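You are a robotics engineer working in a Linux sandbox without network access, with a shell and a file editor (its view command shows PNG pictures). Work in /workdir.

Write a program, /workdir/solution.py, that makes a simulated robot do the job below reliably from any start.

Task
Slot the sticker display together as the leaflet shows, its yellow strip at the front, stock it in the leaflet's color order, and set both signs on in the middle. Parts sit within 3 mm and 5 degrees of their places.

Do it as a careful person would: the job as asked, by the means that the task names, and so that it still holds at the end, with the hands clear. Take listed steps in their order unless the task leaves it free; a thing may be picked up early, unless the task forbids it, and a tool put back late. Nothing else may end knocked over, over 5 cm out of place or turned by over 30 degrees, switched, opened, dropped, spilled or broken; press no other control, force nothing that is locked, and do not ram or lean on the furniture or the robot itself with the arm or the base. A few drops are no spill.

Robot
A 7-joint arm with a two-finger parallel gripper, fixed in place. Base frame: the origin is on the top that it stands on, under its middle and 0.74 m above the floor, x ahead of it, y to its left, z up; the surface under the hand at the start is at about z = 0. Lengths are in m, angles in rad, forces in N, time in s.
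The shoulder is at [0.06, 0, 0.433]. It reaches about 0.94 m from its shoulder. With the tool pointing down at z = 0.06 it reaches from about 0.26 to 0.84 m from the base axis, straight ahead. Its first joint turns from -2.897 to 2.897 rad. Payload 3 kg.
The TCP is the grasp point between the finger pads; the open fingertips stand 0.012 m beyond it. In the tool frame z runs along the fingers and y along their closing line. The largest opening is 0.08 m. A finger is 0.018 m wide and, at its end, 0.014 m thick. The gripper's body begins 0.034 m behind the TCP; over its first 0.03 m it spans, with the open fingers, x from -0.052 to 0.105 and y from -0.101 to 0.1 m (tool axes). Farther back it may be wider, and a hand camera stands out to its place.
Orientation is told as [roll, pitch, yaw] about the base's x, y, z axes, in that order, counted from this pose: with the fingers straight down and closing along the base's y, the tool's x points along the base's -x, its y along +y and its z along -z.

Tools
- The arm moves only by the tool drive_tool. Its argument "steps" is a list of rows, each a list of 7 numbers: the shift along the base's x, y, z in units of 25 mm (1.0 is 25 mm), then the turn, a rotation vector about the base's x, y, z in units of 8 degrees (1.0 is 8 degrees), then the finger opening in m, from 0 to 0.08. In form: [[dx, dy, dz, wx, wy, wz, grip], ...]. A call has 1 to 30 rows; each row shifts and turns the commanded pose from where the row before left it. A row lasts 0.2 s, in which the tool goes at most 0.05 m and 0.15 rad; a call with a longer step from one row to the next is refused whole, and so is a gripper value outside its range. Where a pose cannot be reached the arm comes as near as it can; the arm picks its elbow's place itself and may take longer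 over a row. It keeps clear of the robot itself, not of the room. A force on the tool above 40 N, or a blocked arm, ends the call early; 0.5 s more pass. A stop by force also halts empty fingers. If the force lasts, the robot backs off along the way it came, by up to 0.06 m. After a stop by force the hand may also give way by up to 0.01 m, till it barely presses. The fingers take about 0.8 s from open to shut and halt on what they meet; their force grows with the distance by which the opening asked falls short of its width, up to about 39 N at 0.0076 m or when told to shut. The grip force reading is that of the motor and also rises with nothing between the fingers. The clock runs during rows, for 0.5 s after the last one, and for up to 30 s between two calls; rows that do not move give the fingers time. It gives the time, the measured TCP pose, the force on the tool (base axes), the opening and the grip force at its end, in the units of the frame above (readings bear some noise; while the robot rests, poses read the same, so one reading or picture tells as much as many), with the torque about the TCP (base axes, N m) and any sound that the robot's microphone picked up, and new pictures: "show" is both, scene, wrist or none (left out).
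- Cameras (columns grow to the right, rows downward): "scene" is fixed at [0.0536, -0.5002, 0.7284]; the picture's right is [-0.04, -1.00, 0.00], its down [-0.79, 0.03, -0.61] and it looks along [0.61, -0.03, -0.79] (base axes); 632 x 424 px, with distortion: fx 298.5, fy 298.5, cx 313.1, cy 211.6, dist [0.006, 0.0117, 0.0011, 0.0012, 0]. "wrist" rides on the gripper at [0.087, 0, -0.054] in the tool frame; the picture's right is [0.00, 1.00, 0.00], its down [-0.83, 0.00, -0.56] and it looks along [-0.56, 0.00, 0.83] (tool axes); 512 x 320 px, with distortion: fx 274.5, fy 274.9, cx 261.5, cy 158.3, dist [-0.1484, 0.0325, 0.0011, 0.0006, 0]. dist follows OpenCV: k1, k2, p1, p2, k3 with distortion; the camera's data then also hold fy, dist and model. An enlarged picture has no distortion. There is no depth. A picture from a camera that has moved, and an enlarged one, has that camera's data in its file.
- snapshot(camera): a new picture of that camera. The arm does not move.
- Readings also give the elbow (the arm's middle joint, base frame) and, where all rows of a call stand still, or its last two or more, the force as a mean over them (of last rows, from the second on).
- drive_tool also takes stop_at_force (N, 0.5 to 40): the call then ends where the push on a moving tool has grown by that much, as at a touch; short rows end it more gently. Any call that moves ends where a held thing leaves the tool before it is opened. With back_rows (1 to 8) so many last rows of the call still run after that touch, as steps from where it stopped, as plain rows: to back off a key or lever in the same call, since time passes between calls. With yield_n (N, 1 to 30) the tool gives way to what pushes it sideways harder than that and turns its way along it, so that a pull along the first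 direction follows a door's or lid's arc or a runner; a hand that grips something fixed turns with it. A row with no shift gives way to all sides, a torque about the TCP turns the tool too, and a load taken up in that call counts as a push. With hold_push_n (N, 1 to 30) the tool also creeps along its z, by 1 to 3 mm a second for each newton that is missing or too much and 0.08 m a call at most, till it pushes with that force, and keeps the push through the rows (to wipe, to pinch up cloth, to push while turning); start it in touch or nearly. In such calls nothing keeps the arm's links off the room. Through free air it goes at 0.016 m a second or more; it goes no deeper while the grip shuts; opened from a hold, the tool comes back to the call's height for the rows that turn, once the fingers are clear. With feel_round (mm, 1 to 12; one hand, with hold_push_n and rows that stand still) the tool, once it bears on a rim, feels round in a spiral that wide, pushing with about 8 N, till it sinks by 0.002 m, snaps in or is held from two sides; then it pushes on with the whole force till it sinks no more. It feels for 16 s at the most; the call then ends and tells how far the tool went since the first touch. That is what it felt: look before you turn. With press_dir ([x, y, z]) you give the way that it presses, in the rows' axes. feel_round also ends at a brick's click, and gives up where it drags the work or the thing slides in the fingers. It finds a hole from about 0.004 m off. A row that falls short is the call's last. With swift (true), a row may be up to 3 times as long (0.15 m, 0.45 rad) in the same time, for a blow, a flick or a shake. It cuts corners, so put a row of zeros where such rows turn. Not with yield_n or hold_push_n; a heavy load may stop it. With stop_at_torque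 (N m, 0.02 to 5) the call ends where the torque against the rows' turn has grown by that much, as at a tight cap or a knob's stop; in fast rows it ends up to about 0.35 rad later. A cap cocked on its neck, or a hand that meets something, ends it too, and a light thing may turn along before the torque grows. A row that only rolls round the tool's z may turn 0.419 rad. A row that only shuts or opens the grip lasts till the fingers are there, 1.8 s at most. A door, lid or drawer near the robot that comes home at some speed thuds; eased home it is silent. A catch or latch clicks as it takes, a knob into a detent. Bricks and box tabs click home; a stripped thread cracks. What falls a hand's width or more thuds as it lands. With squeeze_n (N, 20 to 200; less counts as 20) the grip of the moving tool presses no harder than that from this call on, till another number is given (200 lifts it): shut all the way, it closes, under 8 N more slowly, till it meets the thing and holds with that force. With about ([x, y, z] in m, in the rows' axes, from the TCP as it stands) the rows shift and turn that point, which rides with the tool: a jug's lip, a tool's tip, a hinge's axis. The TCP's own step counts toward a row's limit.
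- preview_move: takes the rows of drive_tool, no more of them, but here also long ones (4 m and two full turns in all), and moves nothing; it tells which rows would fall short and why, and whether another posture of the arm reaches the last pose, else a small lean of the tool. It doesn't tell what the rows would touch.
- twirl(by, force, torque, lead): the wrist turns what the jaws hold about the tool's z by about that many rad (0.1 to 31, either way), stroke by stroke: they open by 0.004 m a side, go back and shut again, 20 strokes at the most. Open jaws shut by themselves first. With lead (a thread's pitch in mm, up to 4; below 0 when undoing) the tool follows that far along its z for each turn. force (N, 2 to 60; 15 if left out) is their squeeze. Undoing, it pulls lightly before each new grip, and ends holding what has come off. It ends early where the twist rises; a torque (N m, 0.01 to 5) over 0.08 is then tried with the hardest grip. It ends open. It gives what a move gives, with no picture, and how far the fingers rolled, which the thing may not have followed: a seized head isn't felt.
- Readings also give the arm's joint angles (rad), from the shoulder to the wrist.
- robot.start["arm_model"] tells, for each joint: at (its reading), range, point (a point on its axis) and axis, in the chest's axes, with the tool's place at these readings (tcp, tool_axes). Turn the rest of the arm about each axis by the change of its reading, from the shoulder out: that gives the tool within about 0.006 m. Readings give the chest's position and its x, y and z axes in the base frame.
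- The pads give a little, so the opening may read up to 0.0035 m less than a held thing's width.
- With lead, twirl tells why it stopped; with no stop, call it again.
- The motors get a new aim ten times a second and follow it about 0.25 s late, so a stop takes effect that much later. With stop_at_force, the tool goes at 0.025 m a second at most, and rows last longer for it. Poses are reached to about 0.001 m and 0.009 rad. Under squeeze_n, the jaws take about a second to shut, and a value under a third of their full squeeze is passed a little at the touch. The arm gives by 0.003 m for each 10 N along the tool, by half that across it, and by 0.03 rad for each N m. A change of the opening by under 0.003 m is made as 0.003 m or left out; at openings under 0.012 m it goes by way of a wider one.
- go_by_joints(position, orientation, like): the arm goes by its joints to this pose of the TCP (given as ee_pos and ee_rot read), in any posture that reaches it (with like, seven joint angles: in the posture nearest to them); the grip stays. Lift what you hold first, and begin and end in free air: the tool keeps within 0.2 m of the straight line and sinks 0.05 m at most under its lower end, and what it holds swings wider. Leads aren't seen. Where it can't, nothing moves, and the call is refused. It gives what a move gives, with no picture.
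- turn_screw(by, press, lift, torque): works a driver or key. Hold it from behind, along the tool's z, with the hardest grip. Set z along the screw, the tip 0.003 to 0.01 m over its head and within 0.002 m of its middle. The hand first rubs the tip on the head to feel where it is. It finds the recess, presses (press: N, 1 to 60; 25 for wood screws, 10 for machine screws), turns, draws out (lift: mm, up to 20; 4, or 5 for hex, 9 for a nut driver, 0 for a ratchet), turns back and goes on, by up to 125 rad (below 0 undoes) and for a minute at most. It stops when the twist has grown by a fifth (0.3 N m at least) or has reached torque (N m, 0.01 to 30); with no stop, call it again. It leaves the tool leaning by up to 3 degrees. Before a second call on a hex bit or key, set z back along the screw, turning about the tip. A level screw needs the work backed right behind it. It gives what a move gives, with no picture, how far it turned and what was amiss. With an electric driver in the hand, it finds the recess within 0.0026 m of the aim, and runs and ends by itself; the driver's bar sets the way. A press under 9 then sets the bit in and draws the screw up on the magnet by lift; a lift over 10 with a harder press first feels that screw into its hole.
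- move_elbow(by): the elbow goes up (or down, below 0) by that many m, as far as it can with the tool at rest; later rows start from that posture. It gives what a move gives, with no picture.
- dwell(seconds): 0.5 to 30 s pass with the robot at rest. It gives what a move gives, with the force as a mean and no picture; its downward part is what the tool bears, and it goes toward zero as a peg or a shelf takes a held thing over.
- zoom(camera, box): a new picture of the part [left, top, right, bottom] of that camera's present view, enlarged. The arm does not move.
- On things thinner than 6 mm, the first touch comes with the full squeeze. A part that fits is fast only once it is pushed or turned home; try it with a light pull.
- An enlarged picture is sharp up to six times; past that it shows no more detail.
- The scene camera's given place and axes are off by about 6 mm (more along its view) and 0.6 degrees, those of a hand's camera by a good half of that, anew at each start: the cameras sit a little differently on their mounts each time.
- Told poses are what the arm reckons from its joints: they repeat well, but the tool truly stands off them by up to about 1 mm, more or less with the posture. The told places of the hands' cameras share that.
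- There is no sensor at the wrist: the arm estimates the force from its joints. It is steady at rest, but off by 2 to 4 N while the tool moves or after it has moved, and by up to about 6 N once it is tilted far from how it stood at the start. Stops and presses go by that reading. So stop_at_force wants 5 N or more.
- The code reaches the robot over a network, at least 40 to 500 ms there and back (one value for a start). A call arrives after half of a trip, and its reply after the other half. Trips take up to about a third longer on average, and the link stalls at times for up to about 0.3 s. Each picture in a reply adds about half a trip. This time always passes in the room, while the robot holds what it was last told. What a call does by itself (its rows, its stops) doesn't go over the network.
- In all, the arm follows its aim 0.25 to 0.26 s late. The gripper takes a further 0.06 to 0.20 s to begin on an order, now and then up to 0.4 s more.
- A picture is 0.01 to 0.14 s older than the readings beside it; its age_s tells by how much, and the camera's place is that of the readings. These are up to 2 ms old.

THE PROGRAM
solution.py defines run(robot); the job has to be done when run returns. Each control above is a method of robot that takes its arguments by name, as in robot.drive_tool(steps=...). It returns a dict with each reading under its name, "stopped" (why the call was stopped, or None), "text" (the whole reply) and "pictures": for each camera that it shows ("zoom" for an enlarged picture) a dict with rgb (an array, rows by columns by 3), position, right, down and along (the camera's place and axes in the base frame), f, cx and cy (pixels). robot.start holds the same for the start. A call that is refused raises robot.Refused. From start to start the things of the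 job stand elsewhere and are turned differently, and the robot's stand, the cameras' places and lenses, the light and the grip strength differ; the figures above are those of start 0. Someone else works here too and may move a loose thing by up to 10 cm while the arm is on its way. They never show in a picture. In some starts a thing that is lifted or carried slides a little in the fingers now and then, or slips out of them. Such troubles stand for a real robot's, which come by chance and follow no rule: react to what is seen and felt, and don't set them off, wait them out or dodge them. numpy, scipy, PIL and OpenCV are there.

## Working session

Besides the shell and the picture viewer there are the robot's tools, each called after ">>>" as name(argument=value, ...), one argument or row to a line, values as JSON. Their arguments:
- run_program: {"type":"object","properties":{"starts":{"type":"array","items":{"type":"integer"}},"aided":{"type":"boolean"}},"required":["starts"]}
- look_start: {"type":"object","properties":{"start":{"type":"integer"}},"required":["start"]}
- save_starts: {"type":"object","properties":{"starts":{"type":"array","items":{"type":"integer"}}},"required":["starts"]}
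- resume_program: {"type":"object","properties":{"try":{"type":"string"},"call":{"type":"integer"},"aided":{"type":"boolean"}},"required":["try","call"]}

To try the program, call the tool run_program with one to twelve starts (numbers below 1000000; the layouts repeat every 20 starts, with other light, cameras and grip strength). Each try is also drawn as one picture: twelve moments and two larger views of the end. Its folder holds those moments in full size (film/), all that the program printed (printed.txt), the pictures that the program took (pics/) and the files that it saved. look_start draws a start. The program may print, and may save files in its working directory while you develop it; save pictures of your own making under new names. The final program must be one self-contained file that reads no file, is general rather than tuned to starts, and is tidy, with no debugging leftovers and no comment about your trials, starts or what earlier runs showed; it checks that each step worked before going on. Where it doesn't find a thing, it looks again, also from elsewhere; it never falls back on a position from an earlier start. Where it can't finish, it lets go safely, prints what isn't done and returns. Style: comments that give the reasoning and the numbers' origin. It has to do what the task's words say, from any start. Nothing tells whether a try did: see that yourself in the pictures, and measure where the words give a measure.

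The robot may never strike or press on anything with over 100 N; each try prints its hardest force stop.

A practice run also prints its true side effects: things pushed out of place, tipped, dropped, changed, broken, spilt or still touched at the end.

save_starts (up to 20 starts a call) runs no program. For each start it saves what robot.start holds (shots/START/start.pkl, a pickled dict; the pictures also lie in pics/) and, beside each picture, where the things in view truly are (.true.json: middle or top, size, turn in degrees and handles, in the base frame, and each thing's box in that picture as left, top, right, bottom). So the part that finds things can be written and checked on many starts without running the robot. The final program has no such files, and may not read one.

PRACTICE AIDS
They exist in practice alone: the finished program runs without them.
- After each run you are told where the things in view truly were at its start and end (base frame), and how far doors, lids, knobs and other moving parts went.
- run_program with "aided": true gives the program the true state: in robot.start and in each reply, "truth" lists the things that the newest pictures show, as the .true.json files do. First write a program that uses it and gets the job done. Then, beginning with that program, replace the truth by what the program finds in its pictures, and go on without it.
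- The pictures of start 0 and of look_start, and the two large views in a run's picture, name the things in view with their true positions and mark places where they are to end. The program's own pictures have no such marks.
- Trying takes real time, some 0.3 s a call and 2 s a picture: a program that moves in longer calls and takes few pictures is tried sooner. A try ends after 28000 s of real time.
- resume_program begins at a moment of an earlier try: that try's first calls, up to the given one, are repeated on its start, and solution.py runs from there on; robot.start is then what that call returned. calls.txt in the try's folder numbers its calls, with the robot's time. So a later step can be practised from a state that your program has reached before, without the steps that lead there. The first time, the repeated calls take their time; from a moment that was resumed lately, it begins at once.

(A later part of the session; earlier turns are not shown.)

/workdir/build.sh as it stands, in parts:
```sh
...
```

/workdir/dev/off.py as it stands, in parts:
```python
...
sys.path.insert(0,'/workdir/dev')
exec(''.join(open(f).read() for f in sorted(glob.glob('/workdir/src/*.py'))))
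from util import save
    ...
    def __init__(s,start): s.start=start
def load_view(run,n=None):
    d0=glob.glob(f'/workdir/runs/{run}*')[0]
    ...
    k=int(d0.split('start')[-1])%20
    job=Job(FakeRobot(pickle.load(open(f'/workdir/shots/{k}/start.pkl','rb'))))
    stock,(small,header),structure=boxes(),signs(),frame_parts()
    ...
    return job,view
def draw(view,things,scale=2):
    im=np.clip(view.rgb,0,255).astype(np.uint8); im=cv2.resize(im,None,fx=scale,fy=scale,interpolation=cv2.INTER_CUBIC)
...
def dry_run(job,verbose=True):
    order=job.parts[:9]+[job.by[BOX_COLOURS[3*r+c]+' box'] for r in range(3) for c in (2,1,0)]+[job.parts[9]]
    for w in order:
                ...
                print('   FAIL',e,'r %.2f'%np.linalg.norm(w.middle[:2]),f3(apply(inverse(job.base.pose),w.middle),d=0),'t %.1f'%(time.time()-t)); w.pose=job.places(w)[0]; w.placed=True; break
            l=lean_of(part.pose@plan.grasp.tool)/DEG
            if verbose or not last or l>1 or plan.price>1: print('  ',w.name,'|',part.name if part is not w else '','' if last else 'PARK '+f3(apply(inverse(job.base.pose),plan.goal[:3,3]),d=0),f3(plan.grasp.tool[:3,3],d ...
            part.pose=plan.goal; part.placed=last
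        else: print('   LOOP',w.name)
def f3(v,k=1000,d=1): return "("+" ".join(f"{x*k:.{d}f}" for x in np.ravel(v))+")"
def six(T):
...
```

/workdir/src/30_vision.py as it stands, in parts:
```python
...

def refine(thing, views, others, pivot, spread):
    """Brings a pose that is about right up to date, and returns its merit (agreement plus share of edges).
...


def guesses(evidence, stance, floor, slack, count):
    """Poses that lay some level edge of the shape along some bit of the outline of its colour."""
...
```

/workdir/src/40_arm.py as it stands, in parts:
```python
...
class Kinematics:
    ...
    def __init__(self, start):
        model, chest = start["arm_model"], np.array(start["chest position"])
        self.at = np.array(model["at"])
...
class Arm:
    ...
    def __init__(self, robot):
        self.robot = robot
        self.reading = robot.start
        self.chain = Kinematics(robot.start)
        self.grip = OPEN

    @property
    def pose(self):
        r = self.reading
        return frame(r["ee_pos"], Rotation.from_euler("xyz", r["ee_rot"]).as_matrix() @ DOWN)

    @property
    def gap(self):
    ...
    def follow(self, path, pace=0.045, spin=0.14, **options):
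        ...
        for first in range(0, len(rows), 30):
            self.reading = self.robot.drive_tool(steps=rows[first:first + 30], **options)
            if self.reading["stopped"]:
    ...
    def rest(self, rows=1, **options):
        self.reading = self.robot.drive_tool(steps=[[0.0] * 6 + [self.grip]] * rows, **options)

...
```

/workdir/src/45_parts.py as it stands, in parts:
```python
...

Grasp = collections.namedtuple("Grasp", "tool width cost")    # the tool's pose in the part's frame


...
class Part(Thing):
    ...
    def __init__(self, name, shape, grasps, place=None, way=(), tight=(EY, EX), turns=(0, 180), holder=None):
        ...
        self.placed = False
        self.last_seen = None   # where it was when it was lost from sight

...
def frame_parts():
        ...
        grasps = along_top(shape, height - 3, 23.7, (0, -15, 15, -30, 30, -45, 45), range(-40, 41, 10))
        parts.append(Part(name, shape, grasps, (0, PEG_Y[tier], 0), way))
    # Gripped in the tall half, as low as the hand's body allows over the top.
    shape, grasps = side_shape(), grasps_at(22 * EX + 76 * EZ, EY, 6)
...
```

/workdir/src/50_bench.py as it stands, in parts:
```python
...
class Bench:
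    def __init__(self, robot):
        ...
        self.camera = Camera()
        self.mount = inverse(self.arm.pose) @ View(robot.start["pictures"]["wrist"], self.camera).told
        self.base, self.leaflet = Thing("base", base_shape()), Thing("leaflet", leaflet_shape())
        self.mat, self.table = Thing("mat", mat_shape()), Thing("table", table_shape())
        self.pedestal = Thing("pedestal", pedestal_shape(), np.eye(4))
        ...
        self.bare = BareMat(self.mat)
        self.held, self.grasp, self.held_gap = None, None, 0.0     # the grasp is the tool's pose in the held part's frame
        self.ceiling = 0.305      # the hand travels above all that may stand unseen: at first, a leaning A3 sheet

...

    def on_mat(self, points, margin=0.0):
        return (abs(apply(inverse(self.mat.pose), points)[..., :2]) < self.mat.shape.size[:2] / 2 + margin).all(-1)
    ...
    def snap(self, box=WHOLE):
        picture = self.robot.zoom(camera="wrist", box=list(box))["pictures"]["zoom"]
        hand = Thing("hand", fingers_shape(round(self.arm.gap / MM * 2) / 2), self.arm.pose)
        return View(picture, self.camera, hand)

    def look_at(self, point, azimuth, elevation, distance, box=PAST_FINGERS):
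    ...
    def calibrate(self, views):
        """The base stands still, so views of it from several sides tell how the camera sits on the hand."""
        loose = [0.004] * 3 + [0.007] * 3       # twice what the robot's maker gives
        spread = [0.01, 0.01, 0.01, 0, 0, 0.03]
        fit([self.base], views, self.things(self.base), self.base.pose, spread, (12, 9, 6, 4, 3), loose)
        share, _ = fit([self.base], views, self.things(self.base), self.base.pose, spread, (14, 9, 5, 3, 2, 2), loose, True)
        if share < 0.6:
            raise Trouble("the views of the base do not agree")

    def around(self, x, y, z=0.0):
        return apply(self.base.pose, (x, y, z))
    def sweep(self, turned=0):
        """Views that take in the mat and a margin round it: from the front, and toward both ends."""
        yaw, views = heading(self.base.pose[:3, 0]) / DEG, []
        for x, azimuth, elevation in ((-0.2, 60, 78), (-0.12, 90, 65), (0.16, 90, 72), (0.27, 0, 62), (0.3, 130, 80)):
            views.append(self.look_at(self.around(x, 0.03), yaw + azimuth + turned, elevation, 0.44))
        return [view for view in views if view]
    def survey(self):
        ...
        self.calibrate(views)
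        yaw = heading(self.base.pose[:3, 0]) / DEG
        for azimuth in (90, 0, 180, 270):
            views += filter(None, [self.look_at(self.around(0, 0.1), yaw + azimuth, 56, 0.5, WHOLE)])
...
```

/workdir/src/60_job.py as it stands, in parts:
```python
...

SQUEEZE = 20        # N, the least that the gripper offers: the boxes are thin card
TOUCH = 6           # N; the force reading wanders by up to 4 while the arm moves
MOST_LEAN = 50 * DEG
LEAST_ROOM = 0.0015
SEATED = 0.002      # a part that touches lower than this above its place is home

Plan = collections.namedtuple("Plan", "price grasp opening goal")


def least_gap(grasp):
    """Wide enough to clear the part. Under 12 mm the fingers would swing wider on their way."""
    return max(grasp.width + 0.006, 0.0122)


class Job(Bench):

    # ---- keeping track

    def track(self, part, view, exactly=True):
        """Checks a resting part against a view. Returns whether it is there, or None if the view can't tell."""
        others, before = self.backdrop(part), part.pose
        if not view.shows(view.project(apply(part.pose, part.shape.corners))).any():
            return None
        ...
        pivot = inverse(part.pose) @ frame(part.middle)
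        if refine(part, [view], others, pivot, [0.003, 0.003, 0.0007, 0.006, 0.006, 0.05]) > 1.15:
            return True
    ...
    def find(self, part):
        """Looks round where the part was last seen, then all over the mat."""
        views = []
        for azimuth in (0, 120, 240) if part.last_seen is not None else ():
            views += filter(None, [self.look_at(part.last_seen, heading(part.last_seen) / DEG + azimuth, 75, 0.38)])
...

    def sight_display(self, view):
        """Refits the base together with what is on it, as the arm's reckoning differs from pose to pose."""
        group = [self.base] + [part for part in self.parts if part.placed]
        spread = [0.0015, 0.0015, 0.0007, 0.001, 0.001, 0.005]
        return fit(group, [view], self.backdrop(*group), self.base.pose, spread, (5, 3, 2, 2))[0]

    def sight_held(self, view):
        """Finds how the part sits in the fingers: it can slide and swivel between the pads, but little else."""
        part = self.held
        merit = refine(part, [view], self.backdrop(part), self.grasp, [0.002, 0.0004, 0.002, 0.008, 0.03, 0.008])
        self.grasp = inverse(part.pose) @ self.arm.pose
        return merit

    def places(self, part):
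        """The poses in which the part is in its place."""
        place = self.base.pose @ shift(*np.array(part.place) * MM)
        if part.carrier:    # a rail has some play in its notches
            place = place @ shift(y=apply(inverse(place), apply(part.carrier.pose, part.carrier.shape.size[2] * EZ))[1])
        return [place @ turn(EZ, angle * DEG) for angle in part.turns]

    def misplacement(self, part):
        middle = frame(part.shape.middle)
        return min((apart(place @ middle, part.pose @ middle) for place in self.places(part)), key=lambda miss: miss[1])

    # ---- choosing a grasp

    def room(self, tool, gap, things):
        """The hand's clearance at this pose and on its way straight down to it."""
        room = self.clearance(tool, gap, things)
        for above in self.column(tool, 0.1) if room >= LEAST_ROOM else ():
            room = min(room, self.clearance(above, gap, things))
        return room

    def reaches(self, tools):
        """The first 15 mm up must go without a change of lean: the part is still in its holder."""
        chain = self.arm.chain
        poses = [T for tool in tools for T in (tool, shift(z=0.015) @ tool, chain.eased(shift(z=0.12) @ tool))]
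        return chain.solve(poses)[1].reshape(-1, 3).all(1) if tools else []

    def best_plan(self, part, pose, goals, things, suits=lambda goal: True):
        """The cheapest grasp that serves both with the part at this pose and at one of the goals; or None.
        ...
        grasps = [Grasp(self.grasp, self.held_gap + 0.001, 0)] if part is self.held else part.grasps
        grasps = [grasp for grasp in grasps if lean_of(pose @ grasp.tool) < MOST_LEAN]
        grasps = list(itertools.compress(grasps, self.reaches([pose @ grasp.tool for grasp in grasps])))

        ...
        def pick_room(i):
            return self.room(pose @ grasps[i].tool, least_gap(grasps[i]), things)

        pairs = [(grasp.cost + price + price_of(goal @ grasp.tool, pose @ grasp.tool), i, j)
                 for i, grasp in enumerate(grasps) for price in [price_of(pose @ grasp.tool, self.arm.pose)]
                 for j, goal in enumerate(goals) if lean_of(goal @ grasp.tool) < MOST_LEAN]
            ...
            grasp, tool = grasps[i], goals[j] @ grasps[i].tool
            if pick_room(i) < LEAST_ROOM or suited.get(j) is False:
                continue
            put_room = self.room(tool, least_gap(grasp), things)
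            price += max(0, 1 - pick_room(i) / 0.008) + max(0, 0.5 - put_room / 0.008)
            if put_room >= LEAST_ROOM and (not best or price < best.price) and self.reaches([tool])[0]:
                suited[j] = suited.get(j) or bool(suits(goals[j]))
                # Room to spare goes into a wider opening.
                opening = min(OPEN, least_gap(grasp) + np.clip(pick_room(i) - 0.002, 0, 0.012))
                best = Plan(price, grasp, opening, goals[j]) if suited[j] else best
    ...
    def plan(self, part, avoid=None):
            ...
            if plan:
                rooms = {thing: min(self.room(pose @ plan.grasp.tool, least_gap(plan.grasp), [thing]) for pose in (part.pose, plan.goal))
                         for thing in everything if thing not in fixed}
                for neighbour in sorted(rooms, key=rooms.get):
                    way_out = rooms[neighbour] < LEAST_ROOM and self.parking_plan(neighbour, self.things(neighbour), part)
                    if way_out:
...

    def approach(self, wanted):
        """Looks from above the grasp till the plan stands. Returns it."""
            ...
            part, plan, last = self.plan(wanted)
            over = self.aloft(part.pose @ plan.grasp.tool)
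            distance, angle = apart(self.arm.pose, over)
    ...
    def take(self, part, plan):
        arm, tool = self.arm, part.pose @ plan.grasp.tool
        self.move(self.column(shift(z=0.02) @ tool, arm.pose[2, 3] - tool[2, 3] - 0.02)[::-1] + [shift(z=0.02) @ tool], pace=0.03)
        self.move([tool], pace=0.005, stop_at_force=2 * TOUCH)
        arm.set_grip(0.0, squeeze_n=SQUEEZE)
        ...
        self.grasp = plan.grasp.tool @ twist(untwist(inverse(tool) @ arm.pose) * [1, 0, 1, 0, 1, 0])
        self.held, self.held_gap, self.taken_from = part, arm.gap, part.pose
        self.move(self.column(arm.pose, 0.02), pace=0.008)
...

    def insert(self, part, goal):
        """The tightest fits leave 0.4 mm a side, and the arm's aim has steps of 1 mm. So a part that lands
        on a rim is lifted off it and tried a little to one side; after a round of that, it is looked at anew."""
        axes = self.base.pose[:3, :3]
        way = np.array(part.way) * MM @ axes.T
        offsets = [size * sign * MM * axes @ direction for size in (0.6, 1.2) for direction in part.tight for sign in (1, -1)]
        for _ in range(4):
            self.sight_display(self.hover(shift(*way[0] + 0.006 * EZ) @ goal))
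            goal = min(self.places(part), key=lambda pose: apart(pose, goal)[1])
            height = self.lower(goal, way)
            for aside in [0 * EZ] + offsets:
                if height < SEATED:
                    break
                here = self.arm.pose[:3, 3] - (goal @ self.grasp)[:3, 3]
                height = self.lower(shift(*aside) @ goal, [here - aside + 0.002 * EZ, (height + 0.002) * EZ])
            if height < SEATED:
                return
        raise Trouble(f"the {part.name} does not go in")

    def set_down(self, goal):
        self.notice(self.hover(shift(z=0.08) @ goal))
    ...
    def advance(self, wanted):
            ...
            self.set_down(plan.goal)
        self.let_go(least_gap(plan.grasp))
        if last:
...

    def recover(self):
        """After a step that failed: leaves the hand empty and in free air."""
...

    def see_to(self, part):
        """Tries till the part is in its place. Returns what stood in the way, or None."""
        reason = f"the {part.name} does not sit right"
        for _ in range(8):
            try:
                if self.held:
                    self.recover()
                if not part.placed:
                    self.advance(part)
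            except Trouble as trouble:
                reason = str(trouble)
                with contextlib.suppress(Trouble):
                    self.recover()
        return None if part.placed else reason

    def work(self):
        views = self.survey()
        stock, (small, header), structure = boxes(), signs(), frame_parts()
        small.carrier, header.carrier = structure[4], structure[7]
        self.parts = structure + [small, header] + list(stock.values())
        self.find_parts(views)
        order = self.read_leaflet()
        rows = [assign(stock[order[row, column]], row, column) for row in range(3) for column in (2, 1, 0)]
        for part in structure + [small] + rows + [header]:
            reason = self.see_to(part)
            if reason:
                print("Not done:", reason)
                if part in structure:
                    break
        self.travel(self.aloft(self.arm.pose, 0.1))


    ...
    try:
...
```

```bash
cd /workdir
python - <<'E'
import re
def sub(f,a,b,c=1):
    p='/workdir/src/'+f; s=open(p).read(); assert s.count(a)>=1,(f,a); open(p,'w').write(s.replace(a,b) if c==0 else s.replace(a,b,c))
# ---- arm
sub('40_arm.py','''        self.robot = robot
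        self.reading = robot.start
        self.chain = Kinematics(robot.start)
        self.grip = OPEN

    @property
    def pose(self):
        r = self.reading
        return frame(r["ee_pos"], Rotation.from_euler("xyz", r["ee_rot"]).as_matrix() @ DOWN)
''','''        self.robot = robot
        self.chain = Kinematics(robot.start)
        self.grip = OPEN
        self.offset = np.zeros(3)     # from the readings to where the pictures put the hand
        self.read(robot.start)

    def read(self, reading):
        self.reading = reading
        self.told = frame(reading["ee_pos"], Rotation.from_euler("xyz", reading["ee_rot"]).as_matrix() @ DOWN)
        self.pose = shift(*self.offset) @ self.told
''')
sub('40_arm.py','self.reading = self.robot.drive_tool(steps=rows[first:first + 30], **options)','self.read(self.robot.drive_tool(steps=rows[first:first + 30], **options))')
sub('40_arm.py','self.reading = self.robot.drive_tool(steps=[[0.0] * 6 + [self.grip]] * rows, **options)','self.read(self.robot.drive_tool(steps=[[0.0] * 6 + [self.grip]] * rows, **options))')
# ---- bench
sub('50_bench.py','''        self.mount = inverse(self.arm.pose) @ View(robot.start["pictures"]["wrist"], self.camera).told
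''','''        self.mount = inverse(self.arm.pose) @ View(robot.start["pictures"]["wrist"], self.camera).told
        self.sightings = []       # pairs of the tool's and the camera's told poses
''')
sub('50_bench.py','''        hand = Thing("hand", fingers_shape(round(self.arm.gap / MM * 2) / 2), self.arm.pose)
        return View(picture, self.camera, hand)
''','''        view = View(picture, self.camera, Thing("hand", fingers_shape(round(self.arm.gap / MM * 2) / 2)))
        self.sightings.append((self.arm.told, view.told))
        # The hand settles by up to 0.5 mm after a move's last reading; the camera's place is newer.
        view.hand.pose = self.arm.pose = view.told @ inverse(self.mount)
        self.check_hold()
        return view
''')
sub('50_bench.py','''        """The base stands still, so views of it from several sides tell how the camera sits on the hand."""
''','''        """The base stands still, so views of it from several sides tell how the camera sits on the hand."""
        # The camera's told place is the tool's plus the mount, which turns with the hand, plus up to 1 mm that doesn't.
        tools, eyes = np.transpose(self.sightings, (1, 0, 2, 3))
        system = np.r_[np.c_[np.concatenate(tools[:, :3, :3]), np.tile(np.eye(3), (len(tools), 1))], 0.3 * np.eye(6)[3:]]
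        mount, self.arm.offset = np.linalg.lstsq(system, np.r_[(eyes - tools)[:, :3, 3].ravel(), 0, 0, 0], None)[0].reshape(2, 3)
        self.mount = frame(mount, Rotation.from_matrix((inverse(tools) @ eyes)[:, :3, :3]).mean().as_matrix())
        for view in views:
            view.hand.pose = view.told @ inverse(self.mount)
''')
E
cat > /tmp/a.py <<'E'
exec(open('/workdir/dev/off.py').read().split("if __name__")[0])
for r in ('016_start0','016_start2','016_start3','016_start15'):
    fs=sorted(glob.glob(f'/workdir/runs/{r}/view*.pkl')); ns=[int(f[-7:-4]) for f in fs]
    job,_=load_view(r,ns[10]); views=[]
    for n in ns[:10]:
        v=load_view(r,n)[1]; v.camera=job.camera; views.append(v); job.sightings.append((v.hand.pose,v.told))
    job.parts=[]; job.holders=[]
    print(r,'before',six(job.base.pose),f3(job.camera.error[:3]),f3(job.camera.error[3:],1/DEG,2),six(job.mount))
    job.calibrate(views)
    print('    after ',six(job.base.pose),f3(job.camera.error[:3]),f3(job.camera.error[3:],1/DEG,2),six(job.mount),'w',f3(job.arm.offset,d=2))
    res=[]
    for f in fs[:40]:
        d=pickle.load(open(f,'rb')); res.append((d['told']@inverse(job.mount)-d['hand'])[:3,3]-job.arm.offset)
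    print('    resid mean',f3(np.mean(res,0),d=2),'sd',f3(np.std(res,0),d=2))
    L=open(f'/workdir/runs/{r}/log.txt').read().split('\n')
    for a,b in zip(L,L[1:]):
        if 'took' in a and 'held merit' in b and int(b[1:4])<135:
            n=int(b[1:4]); j,v=load_view(r,n); v.camera=job.camera; H=v.hand.pose=v.told@inverse(job.mount); p=j.held; g=j.grasp; P=H@inverse(g); o=j.backdrop(p); out=''
            for name,sp in (('tight',[0.001,0.0004,0.0005,0.005,0.008,0.005]),('loose',[0.002,0.0004,0.002,0.008,0.03,0.008])):
                p.pose=P; s,left=fit([p],[v],o,P@g,sp,(4,3,2,2)); m=agreement(p,[v],o)[0]
                out+=f' | {s:.2f}+{m:.2f} '+six(inverse(g)@inverse(p.pose)@H)
            print('   ',n,p.name,out)
E
sed -i 's/job.arm.reading=dict(job.arm.reading,ee_pos=H\[:3,3\],ee_rot=Rotation.from_matrix(H\[:3,:3\]@DOWN).as_euler(.xyz.),finger_gap=d\[.gap.\])/job.arm.read(dict(job.arm.reading,ee_pos=H[:3,3],ee_rot=Rotation.from_matrix(H[:3,:3]@DOWN).as_euler("xyz"),finger_gap=d["gap"]))/' dev/off.py; python /tmp/a.py
```

```text
016_start0 before (555.7 -131.2 27.1)(0.0 0.0 45.0) (4.7 0.2 -2.2) (-0.23 0.05 0.22) (86.1 -0.4 -53.6)(-26.8 -26.7 87.1)
    after  (555.7 -131.3 26.8)(0.0 0.0 45.0) (4.3 -0.2 -2.0) (-0.26 0.10 0.23) (86.8 0.0 -53.8)(-26.8 -26.8 87.0) w (0.43 -0.24 -0.24)
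    resid mean (0.05 -0.17 -0.07) sd (0.21 0.28 0.18)
    33 high step  | 0.94+0.80 (-0.2 -0.0 -0.3)(-0.1 0.2 -0.0) | 0.95+0.80 (-0.2 -0.0 -0.4)(-0.1 0.2 -0.0)
    44 low step  | 0.91+0.55 (-0.2 0.0 -0.4)(0.0 0.5 -0.1) | 0.91+0.54 (-0.1 0.0 -0.5)(0.1 0.6 -0.1)
    56 high step  | 0.72+0.63 (0.5 0.0 -0.5)(-0.0 0.2 -0.0) | 0.83+0.65 (0.7 0.0 -0.7)(-0.2 0.4 -0.1)
    68 left side  | 0.71+0.68 (-0.9 -0.2 -0.0)(0.1 -0.0 -0.0) | 0.80+0.67 (-1.9 -0.2 0.9)(0.0 0.5 -0.2)
    111 left side  | 0.79+0.66 (0.3 -0.4 -0.2)(0.1 0.1 -0.2) | 0.84+0.69 (1.0 -0.2 -0.0)(0.1 0.9 -0.4)
016_start2 before (500.7 -285.0 26.6)(0.0 -0.0 0.0) (4.4 0.4 -2.2) (0.12 -0.30 0.22) (86.3 -0.2 -53.2)(-26.9 -26.8 87.2)
    after  (500.6 -285.0 26.1)(0.0 -0.0 0.0) (4.1 0.2 -1.7) (0.13 -0.26 0.23) (86.6 -0.1 -53.8)(-26.8 -26.8 87.1) w (0.39 -0.35 -0.33)
    resid mean (0.06 0.06 0.01) sd (0.27 0.17 0.24)
    32 low step  | 0.94+0.63 (-0.1 -0.0 -0.2)(0.1 0.2 -0.2) | 0.94+0.62 (-0.1 -0.0 -0.2)(0.1 0.2 -0.2)
    44 high step  | 0.89+0.51 (-0.5 -0.0 -0.3)(0.0 -0.0 -0.0) | 0.88+0.51 (-0.3 -0.0 -0.5)(0.1 -0.1 -0.1)
    56 purple box  | 0.95+0.92 (0.3 0.0 -0.5)(-0.1 0.0 0.1) | 0.96+0.92 (0.5 -0.0 -0.7)(-0.1 -0.0 0.1)
    67 left side  | 0.95+0.86 (0.5 -0.1 0.2)(-0.0 -0.0 -0.0) | 0.95+0.87 (0.4 -0.1 0.3)(-0.0 0.0 -0.1)
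    80 right side  | 0.95+0.87 (-0.1 -0.1 -0.0)(0.0 0.1 -0.0) | 0.93+0.87 (-0.2 -0.1 0.1)(-0.0 0.2 -0.1)
    92 front rail  | 0.83+0.85 (-0.4 0.0 0.3)(0.0 -0.1 -0.1) | 0.90+0.81 (-0.7 -0.1 1.8)(0.0 -0.1 -0.2)
    104 middle rail  | 0.85+0.80 (-0.5 -0.0 0.2)(-0.0 -0.1 -0.1) | 0.99+0.78 (-0.8 -0.1 1.8)(-0.1 -0.0 -0.2)
    116 rear rail  | 0.74+0.83 (-0.2 -0.1 0.2)(0.0 -0.0 -0.1) | 0.91+0.83 (-0.6 -0.2 2.2)(-0.1 -0.5 -0.2)
016_start3 before (554.6 -131.0 27.6)(-0.0 -0.0 45.0) (-1.0 -0.1 -5.1) (0.32 -0.20 0.06) (87.1 -0.3 -53.8)(-26.7 -26.8 87.1)
    after  (554.7 -131.1 27.7)(-0.0 -0.0 45.0) (-1.6 0.0 -5.3) (0.34 -0.12 0.08) (86.6 -0.0 -53.2)(-26.8 -26.8 87.1) w (-0.89 -0.46 0.28)
    resid mean (-0.12 -0.08 -0.06) sd (0.26 0.21 0.20)
    33 back panel  | 0.98+0.82 (1.0 0.1 0.2)(0.0 -0.0 0.1) | 1.00+0.79 (1.0 0.1 0.8)(0.0 0.3 0.1)
    44 low step  | 0.95+0.62 (1.2 0.0 -0.1)(0.0 -0.2 -0.0) | 0.93+0.61 (1.4 0.0 -0.5)(-0.0 0.9 -0.0)
    57 high step  | 0.88+0.67 (1.1 0.1 -0.2)(-0.1 -0.2 0.0) | 0.89+0.66 (1.2 0.1 -0.2)(-0.2 -0.2 0.0)
    69 left side  | 0.94+0.83 (0.2 0.1 -0.0)(-0.0 0.1 0.0) | 0.94+0.84 (0.1 0.0 -0.0)(-0.0 0.1 0.1)
    84 left side  | 0.68+0.76 (0.0 0.0 -0.2)(0.0 0.2 0.0) | 0.89+0.79 (1.2 0.0 -0.1)(-0.1 1.9 0.1)
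    96 right side  | 0.92+0.78 (0.2 0.1 0.0)(-0.1 0.1 0.0) | 0.93+0.83 (-0.2 0.1 0.3)(-0.0 0.5 0.1)
    118 front rail  | 1.00+0.76 (0.8 0.0 0.3)(0.0 -0.1 0.0) | 0.99+0.75 (0.5 0.1 1.5)(-0.0 0.1 0.0)
    130 middle rail  | 0.94+0.82 (-0.5 0.1 -0.0)(-0.0 -0.0 0.0) | 0.95+0.75 (0.3 0.1 1.2)(-0.0 -0.1 0.0)
016_start15 before (519.6 187.0 26.8)(-0.0 0.0 45.0) (0.3 -1.9 -1.3) (-0.40 -0.13 0.41) (86.9 -0.6 -53.2)(-26.9 -26.8 87.0)
    after  (519.5 187.0 26.7)(-0.0 0.0 45.0) (0.7 -2.0 -1.3) (-0.41 -0.18 0.40) (86.6 -0.1 -53.5)(-26.8 -26.8 87.0) w (-0.54 -0.74 0.03)
    resid mean (-0.00 0.07 -0.01) sd (0.20 0.11 0.15)
    32 low step  | 0.95+0.58 (0.8 0.0 0.5)(-0.0 0.4 0.1) | 0.94+0.57 (0.8 0.0 0.6)(0.0 0.4 0.1)
```

```bash
cd /workdir && python - <<'E'
def sub(f,a,b,c=1):
    p='/workdir/src/'+f; s=open(p).read(); assert s.count(a)>=1,(f,a); open(p,'w').write(s.replace(a,b) if c==0 else s.replace(a,b,c))
def between(f,a,b,new):
    p='/workdir/src/'+f; s=open(p).read(); i=s.index(a); j=s.index(b,i) if b else len(s); open(p,'w').write(s[:i]+new+s[j:])
between('30_vision.py','def refine(','def guesses(','''def refine(thing, views, others, pivot, near, far):
    """Brings a pose up to date, and returns its merit (agreement plus share of edges). The pivot is in the
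    thing's frame. The pose should be right within the near spread. If the pictures leave a doubt, colour leads
    the way over the far spread; but one view says little about depth, so that find has to be clearly better."""
    before = thing.pose
    share, _ = fit([thing], views, others, before @ pivot, near, (5, 3, 2, 2))
    merit, pose = agreement(thing, views, others)[0] + share, thing.pose
    if merit < 1.55:
        evidence = [Evidence(view, thing.shape, others) for view in views]
        thing.pose = climb(evidence, before[None], pivot, np.array(far), 16)[0]
        share, _ = fit([thing], views, others, thing.pose @ pivot, np.maximum(near, 0.4 * np.array(far)), (6, 4, 3, 2))
        other = agreement(thing, views, others)[0] + share
        merit, pose = (other, thing.pose) if other > merit + 0.18 else (merit, pose)
    thing.pose = pose
    return merit


''')
# ---- parts
sub('45_parts.py','''Grasp = collections.namedtuple("Grasp", "tool width cost")    # the tool's pose in the part's frame
''','''class Grasp(collections.namedtuple("Grasp", "tool width cost roll", defaults=[0.0])):
    """The tool's pose in the part's frame, once the fingers are shut. With a roll (rad, about the tool's x)
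    the hand comes down leaning to one side, and the pads tip the part over by that much as they close."""

    def over(self, pose):
        return pose @ self.tool @ turn(EX, self.roll)

    @property
    def gap(self):
        """Wide enough to clear the part. Under 12 mm the fingers would swing wider on their way."""
        return max(self.width + 0.006, 0.0122)

    @property
    def entry_gap(self):
        return self.gap + 2.5 * TIP * abs(np.tan(self.roll))
''')
sub('45_parts.py','''        parts.append(Part(name, shape, grasps, (0, PEG_Y[tier], 0), way))
''','''        # Between the robot's slab and the leaflet, a step may leave the hand no room unless that leans aside.
        grasps += [grasp._replace(roll=roll * DEG, cost=grasp.cost + 1 + abs(roll) / 10) for roll in (-20, -12, 12, 20)
                   for grasp in along_top(shape, height - 3, 23.7, (0, -20, 20, -40, 40), range(-30, 31, 15))]
        parts.append(Part(name, shape, grasps, (0, PEG_Y[tier], 0), way))
''')
sub('50_bench.py','''        self.held, self.grasp, self.held_gap = None, None, 0.0     # the grasp is the tool's pose in the held part's frame
''','''        self.held, self.held_gap, self.taken_from = None, 0.0, None
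        self.grasp = None         # the tool's pose in the held part's frame
''')
between('60_job.py','SQUEEZE = 20','class Job(','''SQUEEZE = 20        # N, the least that the gripper offers: the boxes are thin card
TOUCH = 6           # N; the force reading wanders by up to 4 while the arm moves
MOST_LEAN = 50 * DEG
PICK_ROOM = 0.0015  # the least clearance of the hand among loose things,
PUT_ROOM = 0.0005   # and at the display, where the part in the fingers guides it
SEATED = 0.004      # half the shortest way in (a slot's 8 mm): a part that touches lower than this is home
TIME_ALLOWED = 1800 # s, three times what the job takes

Plan = collections.namedtuple("Plan", "price grasp opening goal")


''')
sub('60_job.py','''[0.003, 0.003, 0.0007, 0.006, 0.006, 0.05]) > 1.15:''','''[0.002, 0.002, 0.0005, 0.004, 0.004, 0.03],
                  [0.008, 0.008, 0.001, 0.01, 0.01, 0.12]) > 1.15:''')
between('60_job.py','    def sight_display(','    def places(','''    def sight_display(self, view):
        """Refits the base together with what is on it, as the arm's reckoning differs from pose to pose.
        Returns False if it had to be searched for."""
        group = [self.base] + [part for part in self.parts if part.placed]
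        seats = [inverse(self.base.pose) @ thing.pose for thing in group]

        def refit(view):
            spread = [0.0015, 0.0015, 0.0005, 0.0005, 0.0005, 0.005]
            return fit(group, [view], self.backdrop(*group), self.base.pose, spread, (5, 3, 2, 2))[0] > 0.5

        if refit(view):
            return True
        for azimuth in (90, 30, 150):
            view = self.look_at(self.base.middle, self.facing + azimuth, 70, 0.4)
            if view and refit(view):
                return False
            merit, pose = search(self.base, [view] if view else [], self.backdrop(*group), [stance(self.base.shape, np.eye(4))],
                                 within(self.base.middle, 0.25, lambda points: self.level))
            if merit > LIKELY:
                for thing, seat in zip(group, seats):
                    thing.pose = frame([*pose[:2, 3], self.base.pose[2, 3]]) @ turn(EZ, heading(pose[:3, 0])) @ seat
                if refit(view):
                    return False
        raise Trouble("the display is not where it was")

    def sight_held(self, view):
        """Finds how the part sits in the fingers: it can slide and swivel between the pads, but little else."""
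        part = self.held
        merit = refine(part, [view], self.backdrop(part), self.grasp,
                       [0.001, 0.0002, 0.0005, 0.003, 0.008, 0.003], [0.005, 0.0002, 0.005, 0.003, 0.08, 0.003])
        self.grasp = inverse(part.pose) @ self.arm.pose
        return merit

    def inspect(self, part, views):
        """Whether the views bear out that the part is in its place; the task allows 3 mm and 5 degrees."""
        merit = refine(part, views, self.backdrop(part), frame(part.shape.middle),
                       [0.001, 0.0007, 0.0005, 0.005, 0.005, 0.01], [0.005, 0.002, 0.005, 0.05, 0.05, 0.03])
        distance, angle = self.misplacement(part)
        return merit > 1.1 and distance < 0.0024 and angle < 4 * DEG

    def confirm(self, part):
        """Checks a part that has just been let go. A view from above may mislead, so a doubt gets more views."""
        place, views = self.nearest_place(part), []
        seat = inverse(self.base.pose) @ shift(z=place[2, 3] - part.pose[2, 3]) @ part.pose
        for azimuth in (None, 50, 130):
            view = self.snap() if azimuth is None else self.look_at(part.middle, self.facing + azimuth, 56, 0.26)
            if view and self.sight_display(view):
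                views.append(view)
                part.pose = self.base.pose @ seat
                if self.inspect(part, views):
                    return True
        if not views or agreement(part, views, self.backdrop(part))[0] < 0.3:
            self.lose(part)
        return False

''')
between('60_job.py','    def misplacement(','    # ---- choosing','''    def nearest_place(self, part):
        return min(self.places(part), key=lambda place: apart(place, part.pose)[1])

    def misplacement(self, part):
        middle = frame(part.shape.middle)
        return apart(self.nearest_place(part) @ middle, part.pose @ middle)

''')
sub('60_job.py','if room >= LEAST_ROOM else ():','if room >= PUT_ROOM else ():')
sub('60_job.py','if lean_of(pose @ grasp.tool) < MOST_LEAN]\n        grasps = list(itertools.compress(grasps, self.reaches([pose @ grasp.tool for grasp in grasps])))',
 'if lean_of(grasp.over(pose)) < MOST_LEAN]\n        grasps = list(itertools.compress(grasps, self.reaches([grasp.over(pose) for grasp in grasps])))')
sub('60_job.py','self.room(pose @ grasps[i].tool, least_gap(grasps[i]), things)','self.room(grasps[i].over(pose), grasps[i].entry_gap, things)')
sub('60_job.py','[price_of(pose @ grasp.tool, self.arm.pose)]','[price_of(grasp.over(pose), self.arm.pose)]')
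sub('60_job.py','pick_room(i) < LEAST_ROOM','pick_room(i) < PICK_ROOM')
sub('60_job.py','self.room(tool, least_gap(grasp), things)','self.room(tool, grasp.gap, things)')
sub('60_job.py','put_room >= LEAST_ROOM','put_room >= PUT_ROOM')
sub('60_job.py','least_gap(grasp) + np.clip','grasp.entry_gap + np.clip')
sub('60_job.py','''                rooms = {thing: min(self.room(pose @ plan.grasp.tool, least_gap(plan.grasp), [thing]) for pose in (part.pose, plan.goal))
                         for thing in everything if thing not in fixed}''','''                rooms = {thing: min(self.room(plan.grasp.over(part.pose), plan.grasp.entry_gap, [thing]),
                                    self.room(plan.goal @ plan.grasp.tool, plan.grasp.gap, [thing]))
                         for thing in everything if thing not in fixed}''')
sub('60_job.py','rooms[neighbour] < LEAST_ROOM','rooms[neighbour] < PICK_ROOM')
sub('60_job.py','over = self.aloft(part.pose @ plan.grasp.tool)','over = self.aloft(plan.grasp.over(part.pose))')
sub('60_job.py','arm, tool = self.arm, part.pose @ plan.grasp.tool','arm, tool = self.arm, plan.grasp.over(part.pose)')
between('60_job.py','    def insert(','    def set_down(','''    def insert(self, part, goal):
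        """The tightest fits leave 0.4 mm a side, and the arm's aim has steps of 1 mm. So a part that lands
        on a rim is lifted off it and tried a little to one side; after a round of that, it is looked at anew."""
        seat = inverse(self.base.pose) @ goal
        for _ in range(3):
            view = self.hover(self.base.pose @ shift(*np.array(part.way[0]) * MM + 0.006 * EZ) @ seat)
            if not self.sight_display(view):
                continue
            goal, axes = self.nearest_place(part), self.base.pose[:3, :3]
            height = self.lower(goal, np.array(part.way) * MM @ axes.T)
            for size, direction, sign in [(0, EZ, 0), *itertools.product((0.6, 1.2), part.tight, (1, -1))]:
                if height < SEATED:
                    break
                here, aside = self.arm.pose[:3, 3] - (goal @ self.grasp)[:3, 3], size * sign * MM * axes @ direction
                height = self.lower(shift(*aside) @ goal, [here - aside + 0.002 * EZ, (height + 0.002) * EZ])
            if height < SEATED:
                return
        raise Trouble(f"the {part.name} does not go in")

''')
between('60_job.py','        self.let_go(least_gap(plan.grasp))','    def recover(','''        self.let_go(plan.grasp.gap)
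        part.placed = last and self.confirm(part)

''')
between('60_job.py','    def see_to(',None,'''    def see_to(self, part):
        """Tries till the part is in its place. Returns what stood in the way, or None."""
        reason, setbacks = "it does not sit right", 0
        for _ in range(9):
            if part.placed or setbacks == 4:
                break
            if self.arm.reading["time_s"] > TIME_ALLOWED:
                return "the time is up"
            try:
                if self.held:
                    self.recover()
                self.advance(part)
            except Trouble as trouble:
                reason, setbacks = str(trouble), setbacks + 1
                with contextlib.suppress(Trouble):
                    self.recover()
        return None if part.placed else reason

    def review(self):
        """Looks the whole display over from two sides, and strikes off what has not stayed in its place."""
        views = [self.look_at(self.around(0, 0, 0.05), self.facing + azimuth, 56, 0.3) for azimuth in (55, 125)]
        views = [view for view in views if view and self.sight_display(view)]
        for part in self.parts:
            if part.placed and views and agreement(part, views, self.backdrop(part))[1] > 0.4:
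                part.placed = self.inspect(part, views)

    def prepare(self):
        """Finds everything, and lists the parts in the order of the leaflet's steps."""
        views = self.survey()
        self.find_parts(views)
        order = self.read_leaflet()
        self.sequence[9:-1] = [assign(self.stock[order[row, column]], row, column) for row in range(3) for column in (2, 1, 0)]

    def assemble(self):
        for first_pass in (True, False):
            for part in self.sequence:
                reason = self.see_to(part)
                if reason:
                    print(f"The {part.name} was given up: {reason}.")
                    if part in self.structure:      # all that follows rests on it
                        return
            if first_pass:
                self.review()

    def withdraw(self):
        with contextlib.suppress(Trouble):
            self.recover()
            self.travel(self.aloft(self.arm.pose, 0.1))


def run(robot):
    job = Job(robot)
    try:
        job.prepare()
        job.assemble()
    except Trouble as trouble:
        print(f"Stopped: {trouble}.")
    job.withdraw()
    left = [part.name for part in job.sequence if not part.placed]
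    print("Not in place: " + ", ".join(left) + "." if left else "The display is built, stocked and signed.")
''')
sub('60_job.py','''class Job(Bench):
''','''class Job(Bench):
    def __init__(self, robot):
        super().__init__(robot)
        self.structure, self.stock, (small, header) = frame_parts(), boxes(), signs()
        small.carrier, header.carrier = self.structure[4], self.structure[7]
        self.sequence = self.structure + [small, *self.stock.values(), header]
        self.parts = list(self.sequence)
''')
sub('50_bench.py','''    def on_mat(self''','''    @property
    def facing(self):
        """The heading of the display's x, in degrees; a look from its front goes 90 more."""
        return heading(self.base.pose[:3, 0]) / DEG

    def on_mat(self''')
sub('50_bench.py','''        yaw, views = heading(self.base.pose[:3, 0]) / DEG, []
''','''        views = []
''')
sub('50_bench.py','yaw + azimuth + turned','self.facing + azimuth + turned')
sub('50_bench.py','''        yaw = heading(self.base.pose[:3, 0]) / DEG
''','')
sub('50_bench.py','yaw + azimuth','self.facing + azimuth',0)
E
cat > dev/hooks.py <<'E'

# ---- dev hooks (not part of the final program)
import time as _time, pickle as _pickle, traceback as _tb, os as _os, json as _json
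_CFG = _json.load(open('/workdir/dev/cfg.json'))
_LOG = open("log.txt", "w")
_S = dict(n=0, truth=[], job=None, t0=_time.time(), k=0, sim=0)
class _Stop(BaseException): pass
def log(*a):
    print(f"[{_S['n']:3d} {_S['sim']:4.0f}s]", *a, file=_LOG, flush=True)
def _f(v, k=1000, d=1):
    return "(" + " ".join(f"{x*k:.{d}f}" for x in np.ravel(v)) + ")"
def _six(T):
    s = untwist(T); return _f(s[:3]) + _f(s[3:], 1 / DEG)
class _Robot:
    def __init__(self, r, start): self.r = r; self.start = start; self.Refused = r.Refused
    def __getattr__(self, name):
        fn = getattr(self.r, name)
        def call(**kw):
            if _time.time() - _S['t0'] > _CFG['real']: raise _Stop('watchdog')
            out = fn(**kw); _S['n'] += 1; _S['sim'] = out.get('time_s', _S['sim'])
            if out.get('truth'): _S['truth'] = out['truth']
            if name == 'drive_tool':
                if out['stopped'] and 'stop_at_force' not in kw or out['stopped'] and 'force' not in str(out['stopped']) and 'touch' not in str(out['stopped']): log('STOPPED', out['stopped'], '|', out['text'][:300].replace('\n', ' '))
                for line in out['text'].split('\n'):
                    if 'sound' in line.lower() or 'heard' in line.lower(): log('SOUND', line)
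            return out
        return call
def _wrap(cls, name, after=None, before=None):
    fn = getattr(cls, name)
    def w(self, *a, **k):
        ctx = before(self, *a, **k) if before else None
        try: out = fn(self, *a, **k)
        except Trouble as e:
            if not getattr(e, 'logged', 0): log('TROUBLE in', name, ':', e); e.logged = 1
            raise
        if after: after(self, ctx, out, *a, **k)
        return out
    setattr(cls, name, w)
def _state(self):
    return dict(gap=self.arm.gap, error=self.camera.error, gain=self.camera.gain, hand=self.arm.pose, reading={k: v for k, v in self.arm.reading.items() if k in ('ee_pos', 'ee_rot', 'finger_gap', 'time_s')},
                things={t.name: t.pose for t in self.backdrop() + [self.mat] if t.name != 'holder'}, holders=[(t.shape.size[0], t.pose) for t in self.holders], placed=[p.name for p in self.parts if p.placed],
                held=self.held and self.held.name, bare=self.bare.votes.astype(np.float16), grasp=self.grasp, truth=_S['truth'], mount=self.mount, offset=self.arm.offset, held_gap=self.held_gap, taken_from=self.taken_from,
                sequence=[p.name for p in self.sequence], last_seen={p.name: p.last_seen for p in self.parts}, grip=self.arm.grip, ceiling=self.ceiling)
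def _restore(job, d):
    job.by = {t.name: t for t in job.parts + [job.base, job.leaflet, job.mat, job.table, job.pedestal]}
    for name, pose in d['things'].items(): job.by[name].pose = pose
    job.holders = [Thing('holder', holder_shape(l / MM), P) for l, P in d['holders']]
    for name in d['placed']: job.by[name].placed = True
    job.held = job.by[d['held']] if d['held'] else None; job.grasp = d['grasp']; job.held_gap = d.get('held_gap', d['gap']); job.taken_from = d.get('taken_from')
    job.camera.error, job.camera.gain, job.ceiling = d['error'], d['gain'], d.get('ceiling', 0.135)
    job.mount, job.arm.offset, job.arm.grip = d.get('mount', job.mount), d.get('offset', np.zeros(3)), d.get('grip', OPEN)
    job.bare.votes = d['bare'].astype(float)
    if 'sequence' in d: job.sequence = [job.by[n] for n in d['sequence']]
    for i, p in enumerate(job.sequence[9:-1]): assign(p, i // 3, 2 - i % 3)
    for n, v in d.get('last_seen', {}).items(): job.by[n].last_seen = v
def _dump(self, view, name):
    _pickle.dump(dict(_state(self), rgb=view.rgb.astype(np.uint8), told=view.told, f=view.f, centre=view.centre), open(f"{name}{_S['n']:03d}.pkl", "wb"))
_wrap(Bench, 'snap', lambda self, ctx, view, *a, **k: _dump(self, view, 'view'))
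def _true(self, part):
    key = {'side': 'side', 'rail': 'rail', 'box': part.name.split()[0]}.get(part.name.split()[1], part.name.split()[0])
    L = _S['truth'] if isinstance(_S['truth'], list) else _S['truth'].get('things', [])
    L = [t for t in L if key in t['name'] and 'centre' in t]
    if not L or part.pose is None: return ''
    t = min(L, key=lambda t: np.linalg.norm(t['centre'] - part.middle))
    return ' TRUE-est ' + _f(self.base.pose[:3, :3].T @ (t['centre'] - part.middle), d=0) + ' tilt %s/%.0f' % (t.get('tilt'), np.arccos(np.clip(part.pose[2, 2], -1, 1)) / DEG) + ' yaw %.0f' % ((t['yaw'] - heading(part.pose[:3, 0]) / DEG + 45) % 90 - 45)
def _track(self, before, out, part, view, *a):
    if out is False or (out and (apart(before, part.pose)[0] > 0.003 or apart(before, part.pose)[1] > 0.05)):
        log('  track', part.name, out, 'merit %.2f' % _S.get('merit', 0), _six(inverse(before) @ part.pose), _true(self, part))
_wrap(Job, 'track', _track, lambda self, part, view, *a: part.pose)
_refine = refine
def refine(*a):
    _S['merit'] = _refine(*a); return _S['merit']
_fit = fit
def fit(*a):
    out = _fit(*a); _S['share'] = out[0]; return out
_wrap(Bench, 'seek', lambda self, c, out, part, *a, **k: _S.get('started') and log('  seek', part.name, out, out and _f(part.middle), _true(self, part)))
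def _sd(self, before, out, view):
    d = apart(before, self.base.pose)
    if not out or _S['share'] < 0.8 or d[0] > 0.0007 or d[1] > 0.004: log('  display', out, 'share %.2f' % _S['share'], _six(inverse(before) @ self.base.pose))
_wrap(Job, 'sight_display', _sd, lambda self, view: self.base.pose)
def _sh(self, before, out, view):
    log('  held merit %.2f' % out, _six(inverse(before) @ self.grasp), 'gap %.1f' % (self.arm.gap * 1000), _true(self, self.held))
    if _CFG.get('scene'):
        v = View(self.robot.start['pictures']['scene'], Camera()); u = v.project(self.held.middle)
        u = np.clip(u, (66, 44), (566, 380)); box = [int(x) for x in np.r_[u - (66, 44), u + (66, 44)]]
        _dump(self, View(self.robot.zoom(camera='scene', box=box)['pictures']['zoom'], Camera()), 'scene')
_wrap(Job, 'sight_held', _sh, lambda self, view: self.grasp)
def _lower(self, c, out, goal, way):
    T = inverse(self.base.pose)
    log('  lower h=%.1f' % (out * 1000), 'off', _f((T[:3, :3] @ (self.held.pose[:3, 3] - goal[:3, 3]))[:2]), 'F', _f(T[:3, :3] @ self.arm.force, 1, 0), '' if self.arm.reading['stopped'] else 'free')
_wrap(Job, 'lower', _lower)
def _take(self, c, out, part, plan):
    log('  took', part.name, _f(plan.grasp.tool[:3, 3], d=0), 'w %.0f open %.0f gap %.1f lean %.0f roll %.0f price %.2f' % (plan.grasp.width * 1000, plan.opening * 1000, self.arm.gap * 1000, lean_of(self.arm.pose) / DEG, plan.grasp.roll / DEG, plan.price), 'r %.2f' % np.linalg.norm(self.arm.pose[:2, 3]), c)
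def _pre(self, part):
    _S['started'] = 1; log(part.name.upper(), 'real %.0f cpu %.0f' % (_time.time() - _S['t0'], _time.process_time()))
    _pickle.dump(_state(self), open(f"state{_S['n']:03d}.pkl", "wb"))
    if part.name == _CFG.get('until'): raise _Stop('until')
_wrap(Job, 'take', _take, lambda self, part, plan: _true(self, part))
_wrap(Job, 'advance', None, _pre)
_wrap(Job, 'set_down', lambda self, c, out, goal: log('  parked at', _f(apply(inverse(self.base.pose), goal[:3, 3]), d=0), 'up', goal[2, :3].round(1)))
_wrap(Bench, 'lose', None, lambda self, part: log('  LOST', part.name))
def _insp(self, c, out, part, views):
    d = self.misplacement(part)
    log('  inspect', part.name, 'ok' if out else 'BAD', len(views), 'merit %.2f %.1f mm %.1f deg' % (_S['merit'], d[0] * 1000, d[1] / DEG), _f(apply(inverse(self.base.pose), part.pose[:3, 3]) - np.array(part.place) * MM), _true(self, part))
_wrap(Job, 'inspect', _insp)
_wrap(Job, 'recover', None, lambda self: log('  RECOVER', self.held and self.held.name))
_wrap(Job, 'review', None, lambda self: log('REVIEW'))
_wrap(Job, 'strayed', lambda self, c, out, part, view: out and log('  strayed?', part.name))
for _n in ('insert', 'approach', 'hover', 'travel', 'move', 'find', 'plan'): _wrap(Job, _n)
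_run = run
def run(robot):
    start = robot.start
    if 'arm_model' not in start or start['time_s'] > 1:
        folder, n = _CFG['resume']; _S['n'] = n
        start = _pickle.load(open(f'{folder}/start.pkl', 'rb'))
        f = f'{folder}/state{n:03d}.pkl'
        d = _pickle.load(open(f if _os.path.exists(f) else f'{folder}/view{n:03d}.pkl', 'rb'))
        def prepare(job):
            _restore(job, d); job.arm.read(robot.start if 'ee_pos' in robot.start else dict(start, **d['reading']))
        Job.prepare = prepare
    _pickle.dump(start, open('start.pkl', 'wb'))
    try: _run(_Robot(robot, start))
    except _Stop as e: log('STOP', e)
    except Exception: log(_tb.format_exc()); raise
    log('END real %.0f' % (_time.time() - _S['t0']))
E
python - <<'E'
s=open('/workdir/dev/off.py').read()
i=s.index('def load_view'); j=s.index('def draw(')
s=s[:i]+'''_h=open('/workdir/dev/hooks.py').read(); exec(_h[_h.index('def _restore'):_h.index('def _dump')])
def load_view(run,n=None,kind='view'):
    d0=glob.glob(f'/workdir/runs/{run}')[0]
    f=sorted(glob.glob(d0+'/view*.pkl'))[-1] if n is None else f'{d0}/{kind}{n:03d}.pkl'
    d=pickle.load(open(f,'rb'))
    st=d0+'/start.pkl'
    job=Job(FakeRobot(pickle.load(open(st if os.path.exists(st) else f"/workdir/shots/{int(d0.split('start')[-1])%20}/start.pkl",'rb'))))
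    _restore(job,d); H=d['hand']
    job.arm.read(dict(job.arm.reading,finger_gap=d['gap'])); job.arm.pose=H; job.truth=d['truth']
    if 'rgb' not in d: return job,None
    T=d['told']
    view=View(dict(rgb=d['rgb'],position=T[:3,3],right=T[:3,0],down=T[:3,1],along=T[:3,2],f=d['f'],cx=d['centre'][0],cy=d['centre'][1]),job.camera if kind=='view' else Camera(),Thing('hand',fingers_shape(round(d['gap']/MM*2)/2),H))
    return job,view
'''+s[j:]
s=s.replace("order=job.parts[:9]+[job.by[BOX_COLOURS[3*r+c]+' box'] for r in range(3) for c in (2,1,0)]+[job.parts[9]]","order=job.sequence")
s=s.replace("l=lean_of(part.pose@plan.grasp.tool)/DEG","l=lean_of(plan.grasp.over(part.pose))/DEG").replace("'price %.2f open","'roll %.0f'%(plan.grasp.roll/DEG),'price %.2f open")
open('/workdir/dev/off.py','w').write(s)
E
echo '{"real": 4500, "scene": 1}' > dev/cfg.json; ./build.sh
cat > /tmp/a.py <<'E'
exec(open('/workdir/dev/off.py').read().split("if __name__")[0])
job,v=load_view('016_start15',25 if os.path.exists('/workdir/runs/016_start15/view025.pkl') else 24)
B0=job.base.pose.copy(); P0={t:t.pose.copy() for t in job.backdrop()+[job.mat] if t is not job.pedestal}
for name,(x,y,yaw) in {'15':(.52,.187,45),'14':(.5005,-.235,0),'5':(.555,.011,45),'17':(.4005,-.385,0)}.items():
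    M=frame((x,y,B0[2,3]))@turn(EZ,yaw*DEG)@inverse(B0)
    for t,P in P0.items(): t.pose=M@P
    for p in job.parts: p.placed=False
    print('layout',name); job.sequence=job.structure[:9]; dry_run(job,False)
E
python /tmp/a.py
```

```text
1898 solution.py
layout 15
   high step |   (0 0 47) w 24 lean 19 15 roll -12 price 3.34 open 39 t 1.0
   front rail |   (12 0 27) w 5 lean 10 10 roll 0 price 1.29 open 13 t 1.0
   middle rail |   (12 0 24) w 5 lean 0 0 roll 0 price 1.15 open 12 t 1.3
   back panel |   (-12 0 45) w 5 lean 10 10 roll 0 price 0.42 open 24 t 0.2
layout 14
   high step |   (-45 0 48) w 24 lean 30 30 roll 0 price 2.27 open 34 t 0.7
   front rail |   (12 0 27) w 5 lean 10 10 roll 0 price 1.28 open 13 t 1.0
   middle rail |   (12 0 24) w 5 lean 0 0 roll 0 price 1.14 open 12 t 1.2
layout 5
   high step |   (-30 0 47) w 24 lean 20 20 roll 0 price 1.35 open 37 t 0.5
   front rail |   (12 0 27) w 5 lean 10 10 roll 0 price 1.27 open 13 t 1.1
   middle rail |   (12 0 24) w 5 lean 0 0 roll 0 price 1.13 open 12 t 1.0
layout 17
   high step |   (0 0 45) w 24 lean 12 0 roll -12 price 2.91 open 38 t 1.2
   front rail |   (12 0 27) w 5 lean 10 10 roll 0 price 1.27 open 13 t 1.1
   middle rail |   (12 0 24) w 5 lean 0 0 roll 0 price 1.13 open 12 t 1.1
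```

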